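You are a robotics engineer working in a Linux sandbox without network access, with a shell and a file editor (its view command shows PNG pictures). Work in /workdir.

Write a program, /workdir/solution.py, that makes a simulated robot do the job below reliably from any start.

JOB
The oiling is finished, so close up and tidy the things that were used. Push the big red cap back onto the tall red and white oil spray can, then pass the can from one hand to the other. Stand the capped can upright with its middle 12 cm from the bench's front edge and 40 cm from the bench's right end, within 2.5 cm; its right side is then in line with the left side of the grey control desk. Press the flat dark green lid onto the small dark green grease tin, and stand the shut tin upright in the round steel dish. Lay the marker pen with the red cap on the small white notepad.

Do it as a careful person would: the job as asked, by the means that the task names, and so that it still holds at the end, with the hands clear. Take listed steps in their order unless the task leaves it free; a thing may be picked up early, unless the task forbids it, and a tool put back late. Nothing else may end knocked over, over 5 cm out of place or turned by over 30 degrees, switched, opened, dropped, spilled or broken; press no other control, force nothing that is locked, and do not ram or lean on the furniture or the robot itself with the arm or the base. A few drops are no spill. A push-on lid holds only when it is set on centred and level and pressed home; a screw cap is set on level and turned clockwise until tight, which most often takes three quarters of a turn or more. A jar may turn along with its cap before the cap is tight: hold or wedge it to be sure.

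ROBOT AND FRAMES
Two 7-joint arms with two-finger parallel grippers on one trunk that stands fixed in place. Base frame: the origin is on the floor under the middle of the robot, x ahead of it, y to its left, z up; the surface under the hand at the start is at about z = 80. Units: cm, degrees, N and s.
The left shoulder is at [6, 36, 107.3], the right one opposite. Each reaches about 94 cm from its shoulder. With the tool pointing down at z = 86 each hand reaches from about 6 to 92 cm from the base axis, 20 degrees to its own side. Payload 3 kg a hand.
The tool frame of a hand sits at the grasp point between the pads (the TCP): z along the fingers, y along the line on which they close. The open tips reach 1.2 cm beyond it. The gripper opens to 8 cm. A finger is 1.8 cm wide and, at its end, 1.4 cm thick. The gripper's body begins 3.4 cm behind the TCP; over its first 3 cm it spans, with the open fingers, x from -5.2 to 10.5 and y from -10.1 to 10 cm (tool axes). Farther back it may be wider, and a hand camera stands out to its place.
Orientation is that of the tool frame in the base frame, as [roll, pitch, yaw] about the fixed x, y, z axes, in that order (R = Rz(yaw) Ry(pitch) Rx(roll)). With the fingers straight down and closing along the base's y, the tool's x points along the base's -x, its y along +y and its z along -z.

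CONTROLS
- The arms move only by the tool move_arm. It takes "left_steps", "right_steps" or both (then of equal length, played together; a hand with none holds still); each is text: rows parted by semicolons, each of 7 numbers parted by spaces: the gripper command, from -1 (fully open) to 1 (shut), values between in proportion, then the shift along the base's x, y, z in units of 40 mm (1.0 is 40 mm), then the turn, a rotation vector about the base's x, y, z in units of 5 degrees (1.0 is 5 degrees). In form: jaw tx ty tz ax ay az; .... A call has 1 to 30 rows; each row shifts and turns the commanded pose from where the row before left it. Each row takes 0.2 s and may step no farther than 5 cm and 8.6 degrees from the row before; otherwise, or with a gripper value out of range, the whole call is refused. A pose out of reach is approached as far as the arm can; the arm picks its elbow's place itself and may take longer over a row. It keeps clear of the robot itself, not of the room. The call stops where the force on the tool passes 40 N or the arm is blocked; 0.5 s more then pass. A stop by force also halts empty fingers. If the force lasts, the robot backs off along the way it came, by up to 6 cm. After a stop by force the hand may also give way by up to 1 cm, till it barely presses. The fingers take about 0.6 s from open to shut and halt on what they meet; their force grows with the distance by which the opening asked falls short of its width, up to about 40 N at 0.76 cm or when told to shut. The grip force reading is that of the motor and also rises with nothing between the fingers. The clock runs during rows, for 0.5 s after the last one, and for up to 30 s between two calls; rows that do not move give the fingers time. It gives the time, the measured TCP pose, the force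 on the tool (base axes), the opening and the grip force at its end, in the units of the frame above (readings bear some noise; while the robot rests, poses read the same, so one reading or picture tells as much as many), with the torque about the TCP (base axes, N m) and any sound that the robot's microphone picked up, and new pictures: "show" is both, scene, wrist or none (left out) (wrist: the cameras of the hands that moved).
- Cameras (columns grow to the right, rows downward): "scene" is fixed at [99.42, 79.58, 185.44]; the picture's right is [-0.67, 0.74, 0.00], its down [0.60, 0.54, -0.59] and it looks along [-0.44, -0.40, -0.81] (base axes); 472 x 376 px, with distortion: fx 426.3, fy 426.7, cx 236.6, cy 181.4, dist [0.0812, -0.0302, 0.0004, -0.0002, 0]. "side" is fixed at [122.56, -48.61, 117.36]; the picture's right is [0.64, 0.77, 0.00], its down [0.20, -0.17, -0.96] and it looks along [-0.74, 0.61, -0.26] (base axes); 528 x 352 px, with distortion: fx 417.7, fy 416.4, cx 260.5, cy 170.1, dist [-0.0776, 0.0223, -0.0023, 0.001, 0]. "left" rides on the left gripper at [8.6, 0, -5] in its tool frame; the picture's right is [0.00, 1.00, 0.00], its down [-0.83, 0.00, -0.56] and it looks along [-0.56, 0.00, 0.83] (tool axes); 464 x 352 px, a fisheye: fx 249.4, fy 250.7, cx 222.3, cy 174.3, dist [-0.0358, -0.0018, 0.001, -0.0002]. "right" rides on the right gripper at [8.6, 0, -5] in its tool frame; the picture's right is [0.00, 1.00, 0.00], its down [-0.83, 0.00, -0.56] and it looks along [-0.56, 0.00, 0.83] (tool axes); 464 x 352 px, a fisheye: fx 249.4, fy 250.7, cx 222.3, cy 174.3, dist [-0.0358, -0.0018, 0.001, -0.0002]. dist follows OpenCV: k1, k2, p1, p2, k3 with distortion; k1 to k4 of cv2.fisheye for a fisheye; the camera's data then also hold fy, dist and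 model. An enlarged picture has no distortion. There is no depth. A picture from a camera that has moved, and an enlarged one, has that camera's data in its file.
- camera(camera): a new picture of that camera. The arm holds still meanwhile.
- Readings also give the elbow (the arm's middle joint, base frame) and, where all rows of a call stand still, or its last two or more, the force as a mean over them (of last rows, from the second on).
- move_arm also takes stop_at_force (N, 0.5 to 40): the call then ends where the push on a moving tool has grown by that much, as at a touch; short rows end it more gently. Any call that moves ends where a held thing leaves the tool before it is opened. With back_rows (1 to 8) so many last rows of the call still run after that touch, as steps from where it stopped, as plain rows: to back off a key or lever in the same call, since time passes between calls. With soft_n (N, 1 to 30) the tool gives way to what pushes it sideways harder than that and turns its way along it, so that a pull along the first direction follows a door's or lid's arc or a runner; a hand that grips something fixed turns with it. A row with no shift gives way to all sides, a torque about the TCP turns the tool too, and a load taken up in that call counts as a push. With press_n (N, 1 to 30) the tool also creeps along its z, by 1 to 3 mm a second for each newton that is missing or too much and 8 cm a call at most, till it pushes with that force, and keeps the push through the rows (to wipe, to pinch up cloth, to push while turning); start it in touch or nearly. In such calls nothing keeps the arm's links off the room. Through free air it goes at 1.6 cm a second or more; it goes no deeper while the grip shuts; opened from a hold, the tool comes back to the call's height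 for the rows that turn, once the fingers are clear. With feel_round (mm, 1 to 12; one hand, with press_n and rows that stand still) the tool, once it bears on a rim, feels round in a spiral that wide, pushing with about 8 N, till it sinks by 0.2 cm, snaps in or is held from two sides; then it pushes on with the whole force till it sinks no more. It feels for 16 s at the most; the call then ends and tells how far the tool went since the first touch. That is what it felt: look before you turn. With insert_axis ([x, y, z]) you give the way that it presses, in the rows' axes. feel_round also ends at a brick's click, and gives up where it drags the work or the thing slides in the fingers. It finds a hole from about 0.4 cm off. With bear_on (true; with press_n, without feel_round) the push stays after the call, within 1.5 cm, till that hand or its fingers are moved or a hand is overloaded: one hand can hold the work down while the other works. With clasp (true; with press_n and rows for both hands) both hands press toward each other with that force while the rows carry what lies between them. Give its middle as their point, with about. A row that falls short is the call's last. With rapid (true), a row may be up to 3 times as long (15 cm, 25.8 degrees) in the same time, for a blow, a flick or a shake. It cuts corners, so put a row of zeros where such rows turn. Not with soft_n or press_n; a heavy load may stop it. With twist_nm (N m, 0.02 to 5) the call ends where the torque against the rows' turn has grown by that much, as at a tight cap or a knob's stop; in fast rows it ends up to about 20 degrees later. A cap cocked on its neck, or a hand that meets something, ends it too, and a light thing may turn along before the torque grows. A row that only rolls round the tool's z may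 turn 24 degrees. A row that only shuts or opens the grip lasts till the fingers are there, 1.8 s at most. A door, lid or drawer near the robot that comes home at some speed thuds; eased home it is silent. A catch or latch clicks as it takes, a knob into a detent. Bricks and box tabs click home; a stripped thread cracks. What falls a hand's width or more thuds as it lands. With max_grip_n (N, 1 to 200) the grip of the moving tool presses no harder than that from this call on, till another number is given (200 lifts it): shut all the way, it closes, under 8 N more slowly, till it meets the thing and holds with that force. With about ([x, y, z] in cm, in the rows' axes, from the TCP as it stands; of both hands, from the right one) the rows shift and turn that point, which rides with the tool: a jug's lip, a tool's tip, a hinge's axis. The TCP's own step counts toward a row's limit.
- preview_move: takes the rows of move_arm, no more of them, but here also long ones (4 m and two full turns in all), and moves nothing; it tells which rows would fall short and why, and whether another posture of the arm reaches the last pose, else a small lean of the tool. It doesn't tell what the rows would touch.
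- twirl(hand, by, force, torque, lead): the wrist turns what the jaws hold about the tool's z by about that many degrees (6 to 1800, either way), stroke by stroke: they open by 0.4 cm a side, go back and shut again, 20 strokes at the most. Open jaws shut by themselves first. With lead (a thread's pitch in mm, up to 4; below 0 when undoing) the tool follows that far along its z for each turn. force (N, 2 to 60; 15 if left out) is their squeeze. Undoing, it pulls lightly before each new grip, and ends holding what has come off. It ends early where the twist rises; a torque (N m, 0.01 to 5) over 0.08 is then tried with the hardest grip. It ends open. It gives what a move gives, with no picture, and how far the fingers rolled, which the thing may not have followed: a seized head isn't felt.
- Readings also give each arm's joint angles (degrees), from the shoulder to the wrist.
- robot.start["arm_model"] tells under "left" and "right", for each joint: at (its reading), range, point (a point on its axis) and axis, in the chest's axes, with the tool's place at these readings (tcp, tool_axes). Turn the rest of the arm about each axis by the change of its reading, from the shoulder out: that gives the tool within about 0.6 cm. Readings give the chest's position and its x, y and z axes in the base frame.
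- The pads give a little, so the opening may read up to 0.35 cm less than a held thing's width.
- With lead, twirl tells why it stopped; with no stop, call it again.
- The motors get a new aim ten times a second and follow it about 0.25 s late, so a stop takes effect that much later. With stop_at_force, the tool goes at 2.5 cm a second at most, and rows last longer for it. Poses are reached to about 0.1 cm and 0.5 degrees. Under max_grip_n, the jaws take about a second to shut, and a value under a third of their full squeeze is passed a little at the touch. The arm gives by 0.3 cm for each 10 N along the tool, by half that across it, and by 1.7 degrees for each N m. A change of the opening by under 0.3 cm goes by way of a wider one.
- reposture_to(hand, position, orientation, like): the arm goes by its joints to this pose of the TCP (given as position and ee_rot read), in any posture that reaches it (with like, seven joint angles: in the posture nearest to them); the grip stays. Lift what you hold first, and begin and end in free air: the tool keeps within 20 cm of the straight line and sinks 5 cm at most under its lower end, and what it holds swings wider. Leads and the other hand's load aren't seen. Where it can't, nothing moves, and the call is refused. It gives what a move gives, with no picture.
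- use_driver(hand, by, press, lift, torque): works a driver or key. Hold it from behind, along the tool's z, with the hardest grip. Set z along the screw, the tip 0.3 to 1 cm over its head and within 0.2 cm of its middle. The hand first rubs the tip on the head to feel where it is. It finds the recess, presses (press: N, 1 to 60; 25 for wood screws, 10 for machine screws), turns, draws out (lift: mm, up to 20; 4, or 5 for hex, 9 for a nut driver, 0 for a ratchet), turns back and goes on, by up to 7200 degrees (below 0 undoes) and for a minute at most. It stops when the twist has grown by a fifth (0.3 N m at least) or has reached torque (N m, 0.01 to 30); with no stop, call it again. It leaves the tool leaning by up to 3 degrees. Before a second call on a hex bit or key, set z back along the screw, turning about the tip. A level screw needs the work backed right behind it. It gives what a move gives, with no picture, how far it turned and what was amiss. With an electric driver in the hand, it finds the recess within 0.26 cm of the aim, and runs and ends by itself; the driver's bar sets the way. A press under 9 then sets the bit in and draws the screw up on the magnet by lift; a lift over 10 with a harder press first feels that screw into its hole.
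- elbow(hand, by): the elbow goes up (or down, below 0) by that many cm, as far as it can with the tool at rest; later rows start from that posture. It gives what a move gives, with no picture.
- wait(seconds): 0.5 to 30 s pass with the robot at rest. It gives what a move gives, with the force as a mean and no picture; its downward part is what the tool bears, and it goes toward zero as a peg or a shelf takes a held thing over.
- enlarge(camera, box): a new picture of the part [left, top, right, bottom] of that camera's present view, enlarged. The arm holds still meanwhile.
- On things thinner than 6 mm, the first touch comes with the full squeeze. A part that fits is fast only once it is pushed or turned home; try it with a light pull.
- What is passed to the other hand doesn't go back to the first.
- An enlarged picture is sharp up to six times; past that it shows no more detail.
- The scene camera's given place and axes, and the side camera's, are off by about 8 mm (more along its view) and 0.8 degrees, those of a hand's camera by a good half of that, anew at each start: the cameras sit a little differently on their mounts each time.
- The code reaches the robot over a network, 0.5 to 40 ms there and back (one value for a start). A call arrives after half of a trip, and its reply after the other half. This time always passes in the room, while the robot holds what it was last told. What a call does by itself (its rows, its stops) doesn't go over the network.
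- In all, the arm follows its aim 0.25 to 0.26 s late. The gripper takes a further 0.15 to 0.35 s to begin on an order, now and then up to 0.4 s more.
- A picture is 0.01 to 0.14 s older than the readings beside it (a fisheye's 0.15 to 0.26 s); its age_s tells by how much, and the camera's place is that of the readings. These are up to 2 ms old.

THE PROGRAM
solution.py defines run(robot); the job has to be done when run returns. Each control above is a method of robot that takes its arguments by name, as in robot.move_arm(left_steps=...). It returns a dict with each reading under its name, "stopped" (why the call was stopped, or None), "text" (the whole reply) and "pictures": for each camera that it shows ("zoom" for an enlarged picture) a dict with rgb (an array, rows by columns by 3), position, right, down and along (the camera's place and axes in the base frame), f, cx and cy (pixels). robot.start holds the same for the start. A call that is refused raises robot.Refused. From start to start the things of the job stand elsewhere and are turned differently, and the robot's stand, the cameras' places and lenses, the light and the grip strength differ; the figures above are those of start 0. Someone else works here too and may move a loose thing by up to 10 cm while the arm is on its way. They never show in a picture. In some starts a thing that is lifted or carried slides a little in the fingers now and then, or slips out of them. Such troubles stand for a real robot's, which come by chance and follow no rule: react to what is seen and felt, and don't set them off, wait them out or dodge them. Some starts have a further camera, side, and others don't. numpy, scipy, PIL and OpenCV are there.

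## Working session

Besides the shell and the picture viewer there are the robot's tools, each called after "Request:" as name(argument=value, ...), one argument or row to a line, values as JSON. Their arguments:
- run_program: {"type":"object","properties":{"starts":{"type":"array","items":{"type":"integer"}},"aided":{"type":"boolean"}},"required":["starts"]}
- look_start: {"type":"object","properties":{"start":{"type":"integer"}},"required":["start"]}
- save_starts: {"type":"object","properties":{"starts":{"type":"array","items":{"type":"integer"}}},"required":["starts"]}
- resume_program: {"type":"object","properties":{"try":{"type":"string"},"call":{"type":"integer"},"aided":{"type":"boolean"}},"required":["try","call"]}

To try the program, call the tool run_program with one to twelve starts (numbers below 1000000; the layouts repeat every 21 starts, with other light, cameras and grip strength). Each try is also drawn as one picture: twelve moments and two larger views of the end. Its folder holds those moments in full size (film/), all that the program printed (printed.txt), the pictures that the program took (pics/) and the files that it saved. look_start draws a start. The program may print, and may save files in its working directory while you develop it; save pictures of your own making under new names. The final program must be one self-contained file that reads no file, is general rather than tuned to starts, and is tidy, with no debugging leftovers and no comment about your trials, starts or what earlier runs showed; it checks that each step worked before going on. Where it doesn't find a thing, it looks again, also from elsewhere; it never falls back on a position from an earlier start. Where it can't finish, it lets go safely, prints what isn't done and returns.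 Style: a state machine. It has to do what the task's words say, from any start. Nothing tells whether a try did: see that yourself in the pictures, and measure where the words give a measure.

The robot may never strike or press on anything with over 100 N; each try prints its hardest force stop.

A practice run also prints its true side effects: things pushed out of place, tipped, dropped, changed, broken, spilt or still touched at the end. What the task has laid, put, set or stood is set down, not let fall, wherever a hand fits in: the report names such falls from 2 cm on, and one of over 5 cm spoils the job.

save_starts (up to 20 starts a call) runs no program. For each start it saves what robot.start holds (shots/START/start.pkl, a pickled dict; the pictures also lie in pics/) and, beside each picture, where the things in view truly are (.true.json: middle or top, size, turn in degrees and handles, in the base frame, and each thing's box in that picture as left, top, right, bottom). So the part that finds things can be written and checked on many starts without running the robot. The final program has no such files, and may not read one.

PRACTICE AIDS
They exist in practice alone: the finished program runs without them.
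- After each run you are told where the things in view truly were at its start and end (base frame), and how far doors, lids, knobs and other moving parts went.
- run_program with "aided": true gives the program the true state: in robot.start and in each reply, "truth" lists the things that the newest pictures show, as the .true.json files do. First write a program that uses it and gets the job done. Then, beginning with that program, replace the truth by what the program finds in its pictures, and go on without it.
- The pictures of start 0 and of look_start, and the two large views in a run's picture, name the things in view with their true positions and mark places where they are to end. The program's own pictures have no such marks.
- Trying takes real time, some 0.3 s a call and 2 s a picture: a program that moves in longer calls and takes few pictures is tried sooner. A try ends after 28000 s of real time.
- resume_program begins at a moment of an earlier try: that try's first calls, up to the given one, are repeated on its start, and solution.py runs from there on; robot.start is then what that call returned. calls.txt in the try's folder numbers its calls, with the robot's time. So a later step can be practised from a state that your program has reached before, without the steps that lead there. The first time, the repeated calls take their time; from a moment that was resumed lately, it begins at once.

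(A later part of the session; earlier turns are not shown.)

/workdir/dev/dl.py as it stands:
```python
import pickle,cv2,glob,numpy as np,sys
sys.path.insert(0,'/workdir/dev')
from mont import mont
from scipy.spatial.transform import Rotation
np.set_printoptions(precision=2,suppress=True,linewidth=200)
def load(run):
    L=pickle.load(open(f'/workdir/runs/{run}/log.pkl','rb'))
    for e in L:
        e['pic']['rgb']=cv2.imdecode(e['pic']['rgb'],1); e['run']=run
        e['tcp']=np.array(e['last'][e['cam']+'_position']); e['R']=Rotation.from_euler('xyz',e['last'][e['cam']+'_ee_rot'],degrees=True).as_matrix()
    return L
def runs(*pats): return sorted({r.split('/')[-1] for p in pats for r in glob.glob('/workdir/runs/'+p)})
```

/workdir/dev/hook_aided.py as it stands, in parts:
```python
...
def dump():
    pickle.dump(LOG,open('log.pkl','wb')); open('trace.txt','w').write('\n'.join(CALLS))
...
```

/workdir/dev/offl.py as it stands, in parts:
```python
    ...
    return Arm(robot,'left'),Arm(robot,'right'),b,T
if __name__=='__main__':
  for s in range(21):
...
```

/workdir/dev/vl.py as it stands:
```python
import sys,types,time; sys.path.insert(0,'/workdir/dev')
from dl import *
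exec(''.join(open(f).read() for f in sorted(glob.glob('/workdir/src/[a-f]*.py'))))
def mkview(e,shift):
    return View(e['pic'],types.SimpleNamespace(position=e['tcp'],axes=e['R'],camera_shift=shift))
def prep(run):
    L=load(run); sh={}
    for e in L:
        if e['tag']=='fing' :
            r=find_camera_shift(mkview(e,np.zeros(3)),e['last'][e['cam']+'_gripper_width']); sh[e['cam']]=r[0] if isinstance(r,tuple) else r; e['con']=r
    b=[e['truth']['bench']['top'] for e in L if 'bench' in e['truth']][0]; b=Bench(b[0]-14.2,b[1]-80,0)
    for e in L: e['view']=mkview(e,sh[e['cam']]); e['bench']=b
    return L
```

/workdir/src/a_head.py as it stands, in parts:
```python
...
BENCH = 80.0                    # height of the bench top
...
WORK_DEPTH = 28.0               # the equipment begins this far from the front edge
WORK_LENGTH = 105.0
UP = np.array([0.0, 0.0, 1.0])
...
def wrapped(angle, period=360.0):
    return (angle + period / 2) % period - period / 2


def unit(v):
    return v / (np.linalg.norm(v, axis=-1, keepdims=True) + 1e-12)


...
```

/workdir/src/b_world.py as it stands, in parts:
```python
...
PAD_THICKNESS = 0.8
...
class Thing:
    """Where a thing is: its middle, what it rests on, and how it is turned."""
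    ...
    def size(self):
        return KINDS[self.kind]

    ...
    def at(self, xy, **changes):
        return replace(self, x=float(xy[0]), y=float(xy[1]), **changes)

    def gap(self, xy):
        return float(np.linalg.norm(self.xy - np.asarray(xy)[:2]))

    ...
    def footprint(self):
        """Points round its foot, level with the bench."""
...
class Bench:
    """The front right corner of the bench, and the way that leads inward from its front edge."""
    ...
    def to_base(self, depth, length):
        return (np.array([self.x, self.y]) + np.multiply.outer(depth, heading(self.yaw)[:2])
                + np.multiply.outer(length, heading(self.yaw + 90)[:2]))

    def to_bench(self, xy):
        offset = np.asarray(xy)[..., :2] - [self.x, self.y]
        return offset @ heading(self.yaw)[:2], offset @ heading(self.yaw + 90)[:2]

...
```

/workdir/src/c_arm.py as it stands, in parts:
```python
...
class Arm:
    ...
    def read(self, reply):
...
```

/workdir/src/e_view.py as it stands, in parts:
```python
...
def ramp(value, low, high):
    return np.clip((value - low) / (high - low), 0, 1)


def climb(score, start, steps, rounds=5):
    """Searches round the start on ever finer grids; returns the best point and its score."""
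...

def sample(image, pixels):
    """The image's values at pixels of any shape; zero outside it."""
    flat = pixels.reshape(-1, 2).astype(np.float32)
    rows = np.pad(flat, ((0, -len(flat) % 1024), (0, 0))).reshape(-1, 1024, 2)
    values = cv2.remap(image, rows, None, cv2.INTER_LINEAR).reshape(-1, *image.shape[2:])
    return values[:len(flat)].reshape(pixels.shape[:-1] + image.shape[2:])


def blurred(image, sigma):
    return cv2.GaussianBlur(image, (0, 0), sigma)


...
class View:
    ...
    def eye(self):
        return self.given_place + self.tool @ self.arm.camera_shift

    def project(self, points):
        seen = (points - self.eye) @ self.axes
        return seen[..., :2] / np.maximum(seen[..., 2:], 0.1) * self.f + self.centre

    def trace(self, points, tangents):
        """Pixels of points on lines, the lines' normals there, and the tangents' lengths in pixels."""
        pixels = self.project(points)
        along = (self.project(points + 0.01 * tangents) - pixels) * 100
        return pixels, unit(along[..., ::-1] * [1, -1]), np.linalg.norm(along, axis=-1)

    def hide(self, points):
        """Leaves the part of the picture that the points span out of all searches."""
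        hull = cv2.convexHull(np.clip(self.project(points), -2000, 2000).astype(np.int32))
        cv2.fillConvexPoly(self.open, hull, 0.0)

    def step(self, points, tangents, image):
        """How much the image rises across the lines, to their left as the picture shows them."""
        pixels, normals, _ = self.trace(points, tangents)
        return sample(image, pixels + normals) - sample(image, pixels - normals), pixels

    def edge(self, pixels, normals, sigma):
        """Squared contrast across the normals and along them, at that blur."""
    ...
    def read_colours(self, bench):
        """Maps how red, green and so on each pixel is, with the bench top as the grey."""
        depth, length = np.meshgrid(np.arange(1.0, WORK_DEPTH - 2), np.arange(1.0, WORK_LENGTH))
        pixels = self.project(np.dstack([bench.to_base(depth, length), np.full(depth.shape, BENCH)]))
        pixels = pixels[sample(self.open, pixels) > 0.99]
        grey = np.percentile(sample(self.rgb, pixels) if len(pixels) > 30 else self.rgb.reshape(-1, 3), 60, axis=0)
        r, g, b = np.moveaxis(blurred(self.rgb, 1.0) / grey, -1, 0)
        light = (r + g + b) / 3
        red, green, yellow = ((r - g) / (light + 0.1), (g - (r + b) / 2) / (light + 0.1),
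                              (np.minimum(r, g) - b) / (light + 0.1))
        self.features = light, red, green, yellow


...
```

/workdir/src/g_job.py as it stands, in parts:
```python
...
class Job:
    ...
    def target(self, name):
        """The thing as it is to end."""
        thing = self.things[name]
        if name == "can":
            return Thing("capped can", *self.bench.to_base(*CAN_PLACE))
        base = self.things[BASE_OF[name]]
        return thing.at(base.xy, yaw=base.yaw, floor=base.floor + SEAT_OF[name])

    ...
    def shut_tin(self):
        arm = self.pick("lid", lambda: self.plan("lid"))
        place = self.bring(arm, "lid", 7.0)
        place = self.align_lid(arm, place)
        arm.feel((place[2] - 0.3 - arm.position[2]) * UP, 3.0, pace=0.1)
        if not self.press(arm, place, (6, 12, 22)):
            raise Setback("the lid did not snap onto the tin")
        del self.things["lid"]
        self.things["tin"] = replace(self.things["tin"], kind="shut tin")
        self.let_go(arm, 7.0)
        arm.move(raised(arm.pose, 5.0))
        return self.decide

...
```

View /workdir/dev/a.png

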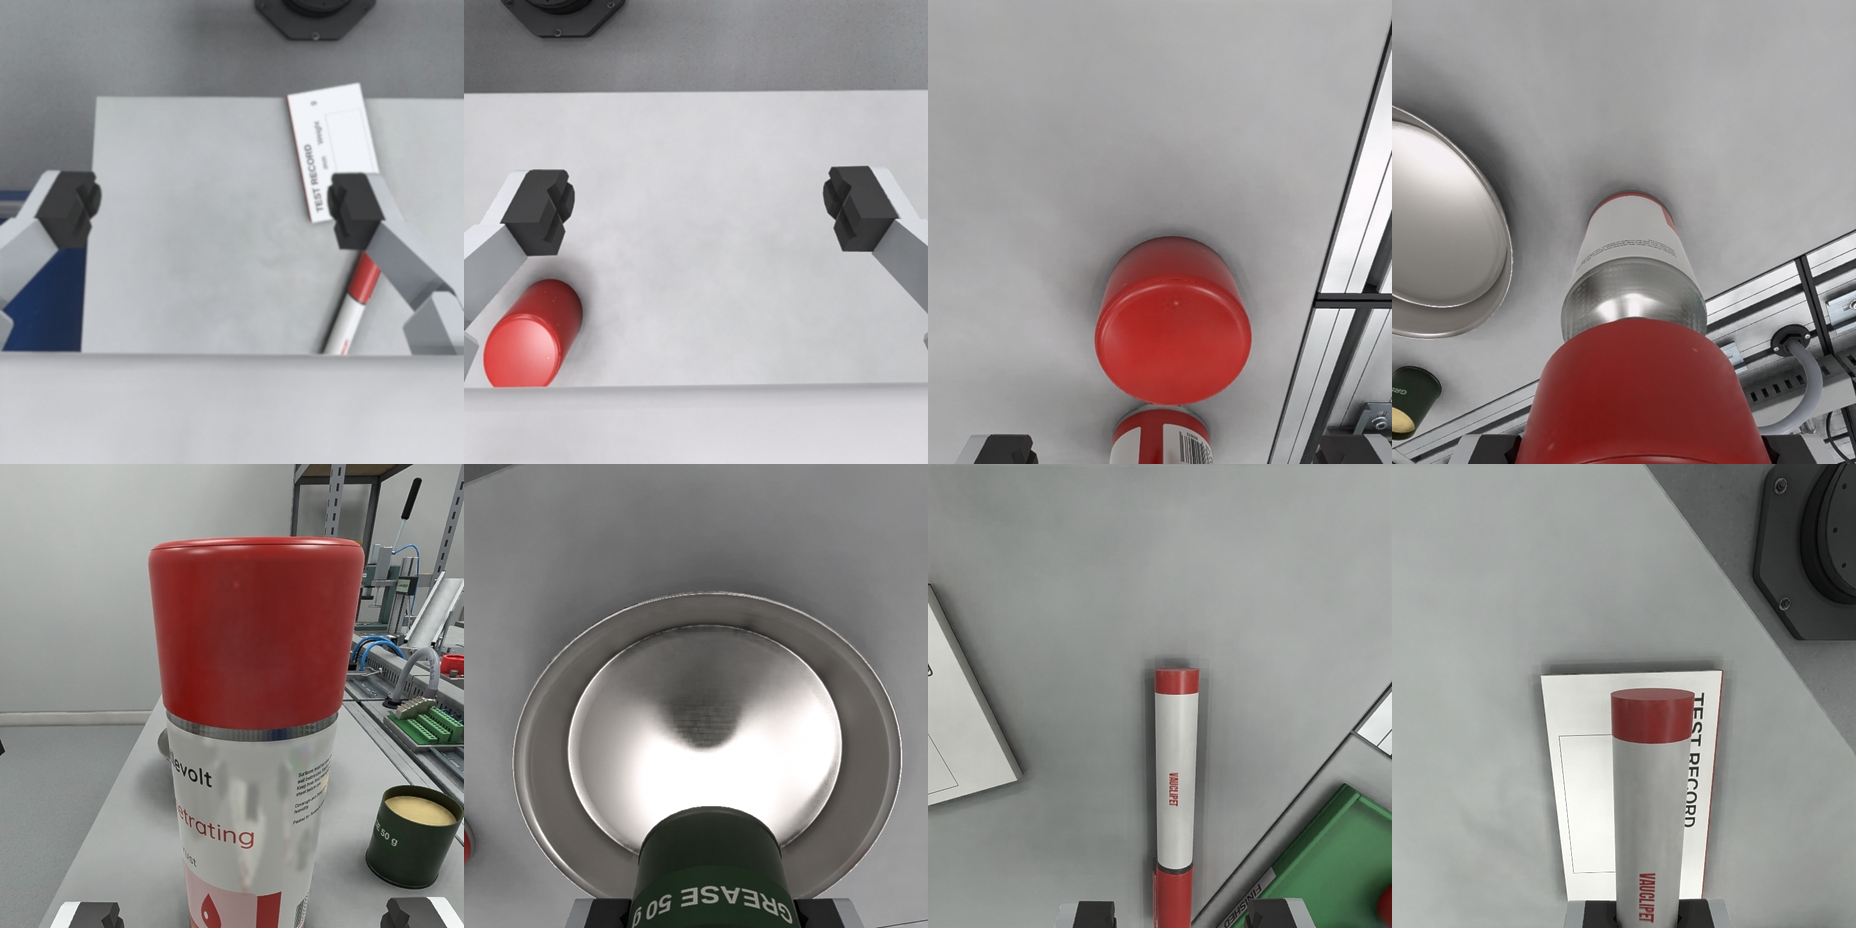

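```bash
cd /workdir; python3 - <<'E'
s=open('src/e_view.py').read()
s=s.replace('''def sample(image, pixels):
    """The image's values at pixels of any shape; zero outside it."""''','''def sample(image, pixels, border=cv2.BORDER_REPLICATE):
    """The image's values at pixels of any shape."""''')
s=s.replace("cv2.INTER_LINEAR).reshape","cv2.INTER_LINEAR, borderMode=border).reshape")
s=s.replace('''    def step(self''','''    def shows(self, pixels):
        return sample(self.open, pixels, cv2.BORDER_CONSTANT)

    def step(self''')
s=s.replace("pixels = pixels[sample(self.open, pixels) > 0.99]","pixels = pixels[self.shows(pixels) > 0.99]")
open('src/e_view.py','w').write(s)
E
cat > src/f_find.py <<'E'
# ----------------------------------------------------- finding the things

@dataclass(frozen=True)
class Looks:
    """How a round thing looks; places are measured along its axis, from its foot."""
    rings: tuple                # place, radius, the way that end faces (0: seen from all sides)
    sides: tuple = ()           # from, to, radius
    side_colours: tuple = ()    # place, colour
    face_colours: tuple = ()    # place, radius, the way it faces, colour


CAN_SIDE = ((0.4, "red"), (0.6, "red"), (7.0, "pale"), (11.0, "pale"))
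LOOKS = {
    "can": Looks(((0.1, 3.3, -1), (13.0, 3.3, 1), (15.0, 1.6, 1)), ((0.3, 13.0, 3.3),), CAN_SIDE,
                 ((14.0, 2.6, 1, "pale"),)),
    "capped can": Looks(((0.1, 3.3, -1), (17.4, 3.2, 1)), ((0.3, 17.0, 3.3),),
                        CAN_SIDE + ((14.0, "red"), (16.5, "red")), ((17.6, 2.6, 1, "red"),)),
    "cap": Looks(((0.0, 3.3, -1), (4.35, 3.2, 1)), ((0.2, 4.0, 3.3),), ((0.8, "red"), (3.5, "red")),
                 ((4.55, 1.0, 1, "red"), (4.55, 2.7, 1, "red"))),
    "tin": Looks(((0.0, 2.25, -1), (5.0, 2.25, 1)), ((0.2, 5.0, 2.25),), ((0.8, "dark"), (4.2, "dark")),
                 ((5.0, 0.6, 1, "cream"), (4.8, 1.3, 1, "cream"))),
    "shut tin": Looks(((0.0, 2.25, -1), (5.2, 2.33, 1)), ((0.2, 4.3, 2.25),), ((0.8, "dark"), (4.0, "dark")),
                      ((5.25, 1.9, 1, "green"),)),
    "lid": Looks(((0.0, 2.35, -1), (0.85, 2.33, 1)), (), (), ((0.9, 1.9, 1, "green"),)),
    "pen": Looks(((0.0, 0.8, -1), (13.5, 0.8, 1)), ((0.0, 8.5, 0.8), (8.7, 13.3, 0.9)),
                 ((0.4, "red"), (2.0, "white"), (7.0, "white"), (9.5, "red"), (11.0, "red"), (12.5, "red"))),
    "dish": Looks(((4.15, 7.3, 0), (1.6, 5.5, 0))),
}


def round_frame(thing, spots, eye):
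    """Foot, axis, and two ways across the axis (toward the eye and aside), for spots [x, y, yaw]."""
    foot = np.column_stack([spots[:, :2], np.full(len(spots), thing.floor)])
    axis = np.tile(UP, (len(spots), 1))
    if thing.lying:
        turn = np.radians(spots[:, 2])
        axis = np.column_stack([np.cos(turn), np.sin(turn), 0 * turn])
        foot = foot + thing.size.radius * UP - thing.size.length / 2 * axis
    height = ((eye - foot) * axis).sum(1, keepdims=True)
    toward = eye - foot - height * axis
    reach = np.linalg.norm(toward, axis=1, keepdims=True) + 1e-9
    return (foot[:, None], axis[:, None], (toward / reach)[:, None], np.cross(axis, toward / reach)[:, None],
            height, reach)


def pad_points(thing, spots, u, v):
    turn = np.radians(spots[:, 2:3])
    c, s = np.cos(turn), np.sin(turn)
    u, v = u * thing.size.length / 2, v * thing.size.radius
    return np.dstack([spots[:, :1] + c * u - s * v, spots[:, 1:2] + s * u + c * v,
                      0 * c * u + thing.floor + PAD_THICKNESS])


def outline(thing, spots, eye):
    """Points on the edges that the eye would see of the thing at each spot, with tangents and weights."""
    if thing.kind == "pad":
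        long, short = np.linspace(-0.9, 0.9, 12), np.linspace(-0.85, 0.85, 8)
        u, v = np.r_[long, long, np.repeat([-1, 1], 8)], np.r_[np.repeat([-1, 1], 12), short, short]
        points = pad_points(thing, spots, u, v)
        tangents = pad_points(thing, spots, u + (abs(v) == 1) / 6, v + (abs(u) == 1) / 4) - points
        return points, tangents, np.ones(points.shape[:2])
    foot, axis, toward, aside, height, reach = round_frame(thing, spots, eye)
    looks, parts = LOOKS[thing.kind], []
    turn = np.linspace(0, 2 * np.pi, 28, endpoint=False)[:, None]
    out, round_ = np.cos(turn) * toward + np.sin(turn) * aside, np.cos(turn) * aside - np.sin(turn) * toward
    for place, radius, facing in looks.rings:
        face_seen, side_seen = facing * (height - place) > 0, np.cos(turn.T) * reach > radius
        weight = np.where(face_seen & side_seen, 0.3, face_seen | side_seen | (facing == 0))
        parts.append((foot + place * axis + radius * out, radius * turn[1] * round_, weight))
    for start, end, radius in looks.sides:
        cos = np.minimum(radius / reach, 1)[..., None]
        places = np.linspace(start, end, 15)[1::2, None]
        for way in (-1, 1):
            points = foot + places * axis + radius * (cos * toward + way * np.sqrt(1 - cos ** 2) * aside)
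            parts.append((points, 0 * points + axis * (end - start) / 7, np.tile(reach > 1.2 * radius, 7)))
    return tuple(np.hstack(part) for part in zip(*parts))


def patches(thing, spots, eye):
    """Points on the thing at each spot, by colour, each weighted by how squarely the eye sees it."""
    if thing.kind == "pad":
        u, v = np.mgrid[-0.9:0.91:0.3, -0.85:0.86:0.425].reshape(2, -1)
        return [("white", pad_points(thing, spots, u, v), np.ones((len(spots), len(u))))]
    foot, axis, toward, aside, _, _ = round_frame(thing, spots, eye)
    looks, found = LOOKS[thing.kind], []

    def outward(turns):
        return np.cos(turns)[:, None] * toward + np.sin(turns)[:, None] * aside

    for place, colour in looks.side_colours:
        normals = outward(np.radians([-40, -20, 0, 20, 40]))
        found.append((colour, foot + place * axis + 0.95 * thing.size.radius * normals, normals))
    for place, radius, facing, colour in looks.face_colours:
        found.append((colour, foot + place * axis + radius * outward(np.arange(8) * np.pi / 4), facing * axis))
    return [(colour, points, np.maximum((unit(eye - points) * normals).sum(-1), 0)) for colour, points, normals in found]


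E
cat > dev/stat.py <<'E'
import sys; sys.path.insert(0,'/workdir/dev')
from vl import *
def truth_thing(n,T):
    t=T[n]; c=t['centre']; kind=n
    if n=='can' and 'cap' in T and T['cap']['centre'][2]>90 and np.hypot(*(np.array(T['cap']['centre'])-c)[:2])<.5 and T['cap']['centre'][2]-c[2]<7.5: kind='capped can'
    if n=='tin' and 'lid' in T and np.hypot(*(np.array(T['lid']['centre'])-c)[:2])<.5 and T['lid']['centre'][2]-c[2]<2.5: kind='shut tin'
    return Thing(kind,c[0],c[1],t['yaw'],n in('pen','pad'),round(t['foot_top_z'][0],1))
if __name__=='__main__':
  S={}; G={}
  for r in runs('009_*'):
    for e in prep(r):
        if e['tag'] not in('survey','again cap','again lid','again tin','again pen','base tin'): continue
        v=e['view']; v.read_colours(e['bench'])
        F=np.dstack(v.features)
        for n in e['truth']:
            if n=='bench' or (n in('cap','lid') and e['truth'][n]['centre'][2]>83): continue
            th=truth_thing(n,e['truth']); sp=np.array([[th.x,th.y,th.yaw]])
            if th.floor>82: continue
            P,T,W=outline(th,sp,v.eye)
            if v.shows(v.project(P)).mean()<.98: continue
            for k,(c,p,w) in enumerate(patches(th,sp,v.eye)):
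                if (w>.25).any(): S.setdefault((th.kind,k,c),[]).append(np.median(sample(F,v.project(p))[w>.25],0))
            G.setdefault(th.kind,[]).append((v,th))
  for k in sorted(S):
    a=np.array(S[k]); print(k,len(a),*[np.percentile(a[:,i],[3,50,97]) for i in range(4)])
  for kind in ('dish','can','cap','tin','lid','shut tin','capped can'):
    lk=LOOKS[kind]
    for i,ring in enumerate(lk.rings):
        def sc(X):
            out=[]
            for z,rr in X:
                LOOKS[kind]=Looks(((z,rr,ring[2]),)); s=0
                for v,th in G[kind][:25]:
                    P,T,W=outline(th,np.array([[th.x,th.y,0]]),v.eye); u,n,l=v.trace(P,T); a,b=v.edge(u,n,.7); s+=(a**.25*W).sum()/max(W.sum(),1)
                out.append(s/len(G[kind][:25]))
            return np.array(out)
        print(kind,ring,climb(sc,ring[:2],[.3,.15],4))
    LOOKS[kind]=lk
E
mv dev/stat.py dev/cstat.py; python3 dev/cstat.py
```

```text
('can', 0, 'red') 5 [0.38 0.43 0.62] [0.05 0.25 0.48] [-0.23 -0.12 -0.02] [-0.    0.01  0.02]
('can', 1, 'red') 5 [0.36 0.41 0.59] [0.07 0.33 0.52] [-0.25 -0.16 -0.03] [-0.    0.01  0.02]
('can', 2, 'pale') 5 [0.78 0.87 0.91] [0.01 0.01 0.05] [-0.02 -0.    0.  ] [0.01 0.01 0.02]
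('can', 3, 'pale') 5 [0.75 0.84 0.89] [0.01 0.01 0.02] [-0.  0.  0.] [0.01 0.02 0.02]
('can', 4, 'pale') 5 [0.6  0.68 0.74] [-0.    0.    0.01] [-0.    0.    0.01] [0.01 0.01 0.01]
('cap', 0, 'red') 8 [0.37 0.4  0.44] [0.41 0.5  0.58] [-0.28 -0.25 -0.2 ] [0.   0.01 0.01]
('cap', 1, 'red') 8 [0.44 0.46 0.46] [0.76 0.8  0.86] [-0.42 -0.39 -0.37] [0.01 0.02 0.02]
('cap', 2, 'red') 18 [0.54 0.66 0.78] [0.59 0.86 1.17] [-0.56 -0.42 -0.29] [0.   0.02 0.04]
('cap', 3, 'red') 18 [0.55 0.64 0.7 ] [0.76 0.84 1.11] [-0.54 -0.42 -0.38] [0.   0.02 0.03]
('capped can', 6, 'red') 4 [0.56 0.59 0.63] [0.98 1.04 1.12] [-0.55 -0.51 -0.48] [0.02 0.02 0.02]
('lid', 0, 'green') 48 [0.37 0.52 0.66] [-0.15 -0.08 -0.04] [0.06 0.09 0.17] [-0.01  0.02  0.04]
('pad', 0, 'white') 24 [1.22 1.32 1.44] [0.   0.02 0.07] [-0.02 -0.    0.  ] [-0.01  0.01  0.05]
('pen', 0, 'red') 25 [0.53 0.64 1.05] [0.02 0.66 0.85] [-0.42 -0.32 -0.01] [0.   0.01 0.02]
('pen', 1, 'white') 25 [1.05 1.22 1.3 ] [0.   0.01 0.03] [-0.01 -0.    0.  ] [0.   0.01 0.03]
('pen', 2, 'white') 25 [0.97 1.22 1.29] [0.   0.02 0.02] [-0.01 -0.    0.  ] [0.   0.01 0.03]
('pen', 3, 'red') 25 [0.49 0.57 0.74] [0.53 0.83 0.94] [-0.46 -0.41 -0.26] [0.   0.02 0.02]
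('pen', 4, 'red') 25 [0.48 0.56 0.75] [0.53 0.84 0.96] [-0.48 -0.42 -0.26] [-0.    0.01  0.02]
('pen', 5, 'red') 25 [0.47 0.57 0.78] [0.02 0.83 0.98] [-0.48 -0.41 -0.02] [-0.01  0.01  0.02]
('shut tin', 0, 'dark') 10 [0.22 0.25 0.29] [-0.09 -0.08 -0.02] [0.04 0.08 0.1 ] [0.   0.02 0.03]
('shut tin', 1, 'dark') 10 [0.27 0.31 0.35] [-0.22 -0.14 -0.05] [0.07 0.16 0.23] [0.   0.01 0.03]
('shut tin', 2, 'green') 14 [0.38 0.46 0.6 ] [-0.15 -0.1  -0.07] [0.07 0.12 0.17] [0.   0.03 0.04]
('tin', 0, 'dark') 25 [0.2  0.26 0.48] [-0.1  -0.07 -0.02] [0.02 0.07 0.09] [-0.03  0.    0.02]
('tin', 1, 'dark') 25 [0.29 0.33 0.55] [-0.13 -0.1   0.01] [0.07 0.1  0.13] [-0.01  0.02  0.14]
('tin', 2, 'cream') 28 [1.04 1.11 1.31] [0.04 0.09 0.11] [0.04 0.06 0.09] [0.14 0.21 0.29]
('tin', 3, 'cream') 28 [0.94 1.06 1.22] [0.05 0.09 0.11] [0.04 0.06 0.09] [0.14 0.21 0.28]
dish (4.15, 7.3, 0) (array([3.55, 7.41]), 0.20689498888885985)
dish (1.6, 5.5, 0) (array([2.12, 6.06]), 0.2655581929299571)
can (0.1, 3.3, -1) (array([-0.54,  2.96]), 0.29301708524164594)
can (13.0, 3.3, 1) (array([12.66,  3.19]), 0.23504105973680126)
can (15.0, 1.6, 1) (array([14.7 ,  1.11]), 0.2949538094431715)
cap (0.0, 3.3, -1) (array([-0.04,  3.09]), 0.24688664112264558)
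cap (4.35, 3.2, 1) (array([4.57, 3.05]), 0.31141211322726214)
tin (0.0, 2.25, -1) (array([0.3 , 2.31]), 0.34296745155112063)
tin (5.0, 2.25, 1) (array([5.15, 2.12]), 0.401331249567503)
lid (0.0, 2.35, -1) (array([-0.11,  2.28]), 0.3611397033220628)
lid (0.85, 2.33, 1) (array([0.81, 2.35]), 0.29854064995783963)
shut tin (0.0, 2.25, -1) (array([0.19, 2.29]), 0.3182468143093276)
shut tin (5.2, 2.33, 1) (array([5.2 , 2.31]), 0.3317694710974251)
capped can (0.1, 3.3, -1) (array([-1.03,  2.74]), 0.0)
capped can (17.4, 3.2, 1) (array([17.14,  3.16]), 0.38917549652638167)
```

```bash
cd /workdir; python3 - <<'E'
s=open('src/e_view.py').read()
s=s.replace('''        self.features = light, red, green, yellow
''','''        grey = ramp(np.abs(red), 0.25, 0.12) * ramp(np.abs(yellow), 0.14, 0.08)
        greenish = ramp(green, 0.45, 0.3) * ramp(red, 0.1, 0.03)
        self.colours = {
            "red": ramp(red, 0.12, 0.35) * ramp(yellow, 0.3, 0.15),
            "green": greenish * ramp(green, 0.02, 0.055) * ramp(light, 0.95, 0.8),
            "dark": greenish * ramp(green, -0.02, 0.03) * ramp(light, 0.7, 0.5),
            "cream": ramp(yellow, 0.05, 0.12) * ramp(yellow, 0.6, 0.45) * ramp(light, 0.5, 0.7),
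            "white": grey * ramp(light, 1.0, 1.12),
            "pale": grey * ramp(light, 0.35, 0.55),
        }
''')
open('src/e_view.py','w').write(s)
s=open('src/f_find.py').read()
s=s.replace('''CAN_SIDE = ((0.4, "red"), (0.6, "red"), (7.0, "pale"), (11.0, "pale"))''','''CAN_SIDE = ((0.7, "red"), (1.0, "red"), (7.0, "pale"), (11.0, "pale"))''')
s=s.replace('((0.1, 3.3, -1), (13.0, 3.3, 1), (15.0, 1.6, 1)), ((0.3, 13.0, 3.3),)','((0.1, 3.2, -1), (12.8, 3.25, 1), (14.8, 1.2, 1)), ((0.3, 13.0, 3.28),)')
s=s.replace('((0.1, 3.3, -1), (17.4, 3.2, 1))','((0.1, 3.2, -1), (17.3, 3.17, 1))')
s=s.replace('((0.0, 3.3, -1), (4.35, 3.2, 1))','((0.1, 3.25, -1), (4.35, 3.17, 1))')
s=s.replace('((4.15, 7.3, 0), (1.6, 5.5, 0))','((3.6, 7.4, 0), (2.1, 6.05, 0))')
s+='''def colour_match(view, thing, spots):
    """For each spot, how well the worst and the average of the thing's colours agree with the picture."""
    sums, weights = {}, {}
    for colour, points, weight in patches(thing, spots, view.eye):
        pixels = view.project(points)
        weight = weight * view.shows(pixels)
        sums[colour] = sums.get(colour, 0) + (sample(view.colours[colour], pixels) * weight).sum(1)
        weights[colour] = weights.get(colour, 0) + weight.sum(1)
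    if not sums:
        return np.ones(len(spots))
    shares = np.array([(sums[colour] + 0.3) / (weights[colour] + 0.5) for colour in sums])
    return np.sqrt(shares.min(0) * shares.mean(0))


def edge_match(view, thing, spots, sigma):
    """For each spot: the share of the outline that lies on edges, their contrast, and the share in view."""
    points, tangents, weight = outline(thing, spots, view.eye)
    pixels, normals, length = view.trace(points, tangents)
    whole = (weight * length).sum(1) + 1e-6
    weight = weight * length * view.shows(pixels)
    seen = weight.sum(1) + 1e-6
    across, along = view.edge(pixels, normals, sigma)
    support = ((across - along) / (across + along + 1.2e-4) * weight).sum(1) / seen
    return support, (np.maximum(across - along, 0) ** 0.3 * weight).sum(1) / seen, seen / whole


def search_spots(view, thing, bench):
    """Spots all over the part of the work area that the view shows."""
    step = 0.8 if thing.lying else np.clip(7 * (view.eye[2] - thing.floor - thing.height) / view.f, 0.4, 0.8)
    xy = bench.to_base(*np.mgrid[-2:WORK_DEPTH + 3:step, 0:WORK_LENGTH:step]).reshape(-1, 2)
    pixels = view.project(np.column_stack([xy, np.full(len(xy), thing.floor + thing.height / 2)]))
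    xy = xy[((pixels > -20) & (pixels < np.add(view.open.shape[::-1], 20))).all(1)]
    yaws = np.arange(0, 180 if thing.kind == "pad" else 360, 12.0) if thing.lying else [0.0]
    return np.column_stack([np.repeat(xy, len(yaws), 0), np.tile(yaws, len(xy))])


def refine(view, thing, spot):
    """Fits the outline to the picture from the spot on; returns the thing, a quality and the share in view."""
    free = 3 if thing.lying else 2
    spot = spot[:free]
    for sigma, step, rounds in ((2.5, 0.3, 2), (0.8, 0.1, 3)):
        spot, _ = climb(lambda spots: edge_match(view, thing, spots, sigma)[1], spot,
                        np.array([step, step, 12 * step])[:free], rounds)
    support, _, seen = edge_match(view, thing, spot[None], 0.8)
    quality = max(support[0], 0) * colour_match(view, thing, spot[None])[0]
    return thing.at(spot, yaw=float(spot[2]) if thing.lying else 0.0), float(quality), float(seen[0])


def sightings(view, thing, bench):
    """The best few fits of such a thing in the view, as (thing, quality, share in view)."""
    spots = search_spots(view, thing, bench)
    if not len(spots):
        return []
    colour = colour_match(view, thing, spots)
    keep = np.argsort(-colour)[:1000 if thing.lying else 5000]
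    keep = keep[colour[keep] > 0.3]
    if not len(keep):
        return []
    spots = spots[keep]
    support, _, seen = edge_match(view, thing, spots, 2.5)
    score, found = colour[keep] * (support + 0.3) * ramp(seen, 0.25, 0.6), []
    floor = 0.6 * score.max()
    while len(found) < 3 and score.max() > max(floor, 0.2):
        spot = spots[score.argmax()]
        found.append(refine(view, thing, spot))
        score[np.linalg.norm(spots[:, :2] - spot[:2], axis=1) < 2] = 0
    return found


def find_bench(view):
    """The bench's front right corner, as the two edges where its top ends against darker things."""
    run = np.arange(1.0, 30.0, 0.7)
    grey = blurred(view.shade.mean(2), 1.5)

    def score(corners):
        turn = np.radians(corners[:, 2:])
        inward = np.dstack([np.cos(turn), np.sin(turn), 0 * turn])
        leftward = np.cross(UP, inward)
        corner = np.pad(corners[:, None, :2], ((0, 0), (0, 0), (0, 1)), constant_values=BENCH)
        rises = [np.tanh(view.step(corner + run[:, None] * way, sign * way, grey)[0] / 0.08).mean(1)
                 for way, sign in ((leftward, 1), (inward, -1))]
        return np.minimum(*rises) + 0.3 * np.maximum(*rises)

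    corners = np.mgrid[34:66:0.5, -64:-24:0.5, -8:9:2.0].reshape(3, -1).T
    corner, quality = climb(score, corners[score(corners).argmax()], [0.2, 0.2, 0.6])
    return Bench(*corner) if quality > 0.7 else None


'''
open('src/f_find.py','w').write(s)
E
cat > dev/evalfind.py <<'E'
import sys; sys.path.insert(0,'/workdir/dev')
from cstat import *
R=[]; T0={}
for r in runs(*sys.argv[1:]):
    L=prep(r); T={}
    for e in L[:8]:
        for n,t in e['truth'].items(): T.setdefault(n,t)
    for e in L:
        T.update(e['truth']); v=e['view']; b=e['bench']
        if e['tag']=='bench':
            t0=time.time(); f=find_bench(v); print(r,'bench',f and np.array([f.x-b.x,f.y-b.y,f.yaw]),'%.1fs'%(time.time()-t0))
        if not e['tag'].split()[0] in('survey','again','base','bench'): continue
        held={'base can':'cap','base tin':'lid','base dish':'tin','base pad':'pen'}.get(e['tag'])
        if held and held in e['truth']:
            th=truth_thing(held,T); th=replace(th,kind={'tin':'shut tin'}.get(held,held),floor=T[held]['foot_top_z'][0]); fp=th.footprint(); c=fp.mean(0); fp=c+(fp-c)+unit(fp-c)*.3
            v.hide(np.vstack([fp+(th.floor-BENCH-.2)*UP,fp+(th.floor-BENCH+th.height)*UP]))
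        v.read_colours(b)
        for n in ('can','cap','tin','lid','pen','pad','dish'):
            if n==held or n not in T: continue
            th=truth_thing(n,T)
            if n=='tin' and e['n']>60 and e['tag'] in('again tin','base dish','again pen','base pad','survey'): th=replace(th,kind='shut tin')
            if n=='can' and e['n']>56: th=replace(th,kind='capped can')
            if th.floor>82 or (n=='cap' and e['n']>45) or (n=='lid' and e['tag'] in('again tin','base dish','again pen','base pad')): continue
            t0=time.time(); F=sightings(v,th,b); T0.setdefault(th.kind,[]).append(time.time()-t0)
            seen=edge_match(v,th,np.array([[th.x,th.y,th.yaw]]),.8)[2][0]
            good=[f for f in F if f[0].gap(th.xy)<1.2]; bad=[f for f in F if f[0].gap(th.xy)>=1.2 and f[2]>.5]
            g=max(good,key=lambda f:f[1]) if good else None; w=max(bad,key=lambda f:f[1]) if bad else None
            err=None
            if g:
                d=np.r_[g[0].xy-th.xy,0]; fw=unit(np.r_[v.tool[:2,0],0]); err=[d@fw,d@v.tool[:,1],wrapped(g[0].yaw-th.yaw,180) if th.lying else 0]
            R.append(dict(run=r,n=e['n'],tag=e['tag'],kind=th.kind,seen=seen,q=g[1] if g else 0,err=err,fq=w[1] if w else 0,fs=w[2] if w else 0,fat=w and np.array(b.to_bench(w[0].xy)),fd=w and w[0].gap(th.xy),target=e['tag'].endswith(n)))
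pickle.dump(R,open('/workdir/dev/R.pkl','wb'))
for k in T0:
    for nm,sel in (('survey',lambda r:r['tag'] in('survey','bench') and r['seen']>.8),('target',lambda r:r['target'])):
        A=[r for r in R if r['kind']==k and sel(r)]
        if not A: continue
        E=np.array([r['err'] for r in A if r['err']])
        print('%-10s %s n%d'%(k,nm,len(A)),'q',np.percentile([r['q'] for r in A],[0,10,50]),'seen %.2f'%min(r['seen'] for r in A),'err',E.mean(0),'sd',E.std(0),'max',abs(E).max(0))
    A=sorted([r for r in R if r['kind']==k],key=lambda r:-r['fq'])[:3]
    print('      false',[(r['run'][4:],r['n'],round(r['fq'],2),round(r['fs'],2),r['fat'].round().tolist(),round(r['fd'],1)) for r in A if r['fq']],'%.2fs'%np.mean(T0[k]))
E
python3 dev/evalfind.py '009_*'
```

```text
009_start1 bench None 6.4s
009_start10 bench None 13.1s
009_start2 bench None 4.1s
009_start3 bench None 4.1s
009_start4 bench None 1.0s
009_start5 bench None 3.0s
009_start6 bench [15.09 16.18  0.95] 6.5s
009_start7 bench None 1.4s
009_start8 bench None 1.5s
009_start9 bench None 7.5s
can        survey n10 q [0.24 0.26 0.44] seen 0.84 err [-0.22  0.09  0.  ] sd [0.34 0.35 0.  ] max [0.89 0.63 0.  ]
can        target n8 q [0.23 0.41 0.59] seen 0.53 err [-0.28 -0.03  0.  ] sd [0.1  0.09 0.  ] max [0.42 0.18 0.  ]
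      false [('start2', 12, 0.23, 1.0, [13.0, 56.0], 15.2), ('start5', 12, 0.21, 1.0, [7.0, 54.0], 22.6), ('start8', 5, 0.21, 1.0, [18.0, 30.0], 35.2)] 0.15s
cap        survey n13 q [0.93 0.94 0.94] seen 0.80 err [-0.04 -0.02  0.  ] sd [0.12 0.18 0.  ] max [0.22 0.42 0.  ]
cap        target n8 q [0.86 0.87 0.9 ] seen 1.00 err [-0.12  0.05  0.  ] sd [0.08 0.1  0.  ] max [0.26 0.2  0.  ]
      false [('start8', 14, 0.66, 0.52, [22.0, 83.0], 2.7), ('start10', 12, 0.62, 0.52, [22.0, 83.0], 3.1), ('start7', 12, 0.59, 0.58, [22.0, 83.0], 2.9)] 0.04s
tin        survey n20 q [0.72 0.75 0.85] seen 0.94 err [-0.07 -0.08  0.  ] sd [0.15 0.17 0.  ] max [0.34 0.49 0.  ]
tin        target n8 q [0.76 0.77 0.88] seen 0.92 err [-0.04  0.    0.  ] sd [0.1  0.08 0.  ] max [0.17 0.14 0.  ]
      false [('start10', 2, 0.07, 0.57, [29.0, 26.0], 19.9), ('start8', 2, 0.07, 0.75, [32.0, 11.0], 37.6)] 0.03s
lid        survey n33 q [0.78 0.93 0.95] seen 0.88 err [-0.15 -0.09  0.  ] sd [0.2  0.19 0.  ] max [0.53 0.52 0.  ]
lid        target n18 q [0.75 0.86 0.93] seen 1.00 err [-0.08 -0.01  0.  ] sd [0.1  0.11 0.  ] max [0.27 0.24 0.  ]
      false [('start9', 62, 0.75, 0.53, [27.0, 50.0], 9.4), ('start2', 35, 0.74, 0.63, [25.0, 45.0], 7.6), ('start8', 42, 0.7, 0.63, [25.0, 47.0], 30.5)] 0.02s
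pen        survey n31 q [0.64 0.68 0.79] seen 0.81 err [-0.11 -0.13 -0.33] sd [0.25 0.22 0.42] max [0.47 0.6  0.9 ]
pen        target n8 q [0.   0.   0.78] seen 0.91 err [-0.29 -0.12 -0.2 ] sd [0.4  0.1  0.39] max [0.9  0.25 0.8 ]
      false [('start1', 93, 0.87, 0.97, [24.0, 24.0], 3.1), ('start6', 92, 0.86, 1.0, [24.0, 24.0], 1.3), ('start5', 91, 0.71, 0.79, [20.0, 28.0], 4.0)] 0.71s
pad        survey n33 q [0.   0.78 0.98] seen 0.90 err [-0.1  -0.08 -0.05] sd [0.17 0.18 0.48] max [0.33 0.45 1.4 ]
pad        target n4 q [0.78 0.83 0.97] seen 0.69 err [-0.04 -0.05 -0.02] sd [0.02 0.06 0.48] max [0.07 0.14 0.8 ]
      false [('start10', 99, 0.71, 0.64, [11.0, 25.0], 2.6), ('start4', 92, 0.55, 0.56, [18.0, 29.0], 3.6), ('start5', 18, 0.54, 0.53, [31.0, 39.0], 27.0)] 0.76s
dish       survey n25 q [0.84 0.87 0.9 ] seen 0.88 err [-0.04 -0.18  0.  ] sd [0.18 0.29 0.  ] max [0.46 0.67 0.  ]
dish       target n7 q [0.69 0.69 0.77] seen 0.79 err [ 0.06 -0.03  0.  ] sd [0.21 0.04 0.  ] max [0.4  0.08 0.  ]
      false [('start10', 14, 0.77, 0.61, [13.0, 58.0], 1.3), ('start9', 11, 0.76, 0.57, [8.0, 62.0], 1.8), ('start10', 9, 0.76, 1.0, [11.0, 56.0], 1.4)] 0.09s
capped can survey n4 q [0.68 0.68 0.68] seen 1.00 err [-0.02 -0.06  0.  ] sd [0.06 0.07 0.  ] max [0.1  0.14 0.  ]
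      false [] 0.07s
shut tin   survey n7 q [0.69 0.71 0.85] seen 1.00 err [-0.12 -0.14  0.  ] sd [0.15 0.18 0.  ] max [0.33 0.37 0.  ]
shut tin   target n7 q [0.77 0.79 0.82] seen 1.00 err [-0.07 -0.03  0.  ] sd [0.11 0.08 0.  ] max [0.29 0.15 0.  ]
      false [('start1', 95, 0.2, 0.74, [30.0, 18.0], 47.8), ('start2', 93, 0.13, 0.54, [30.0, 22.0], 37.7), ('start6', 92, 0.1, 0.6, [30.0, 22.0], 48.9)] 0.03s
```

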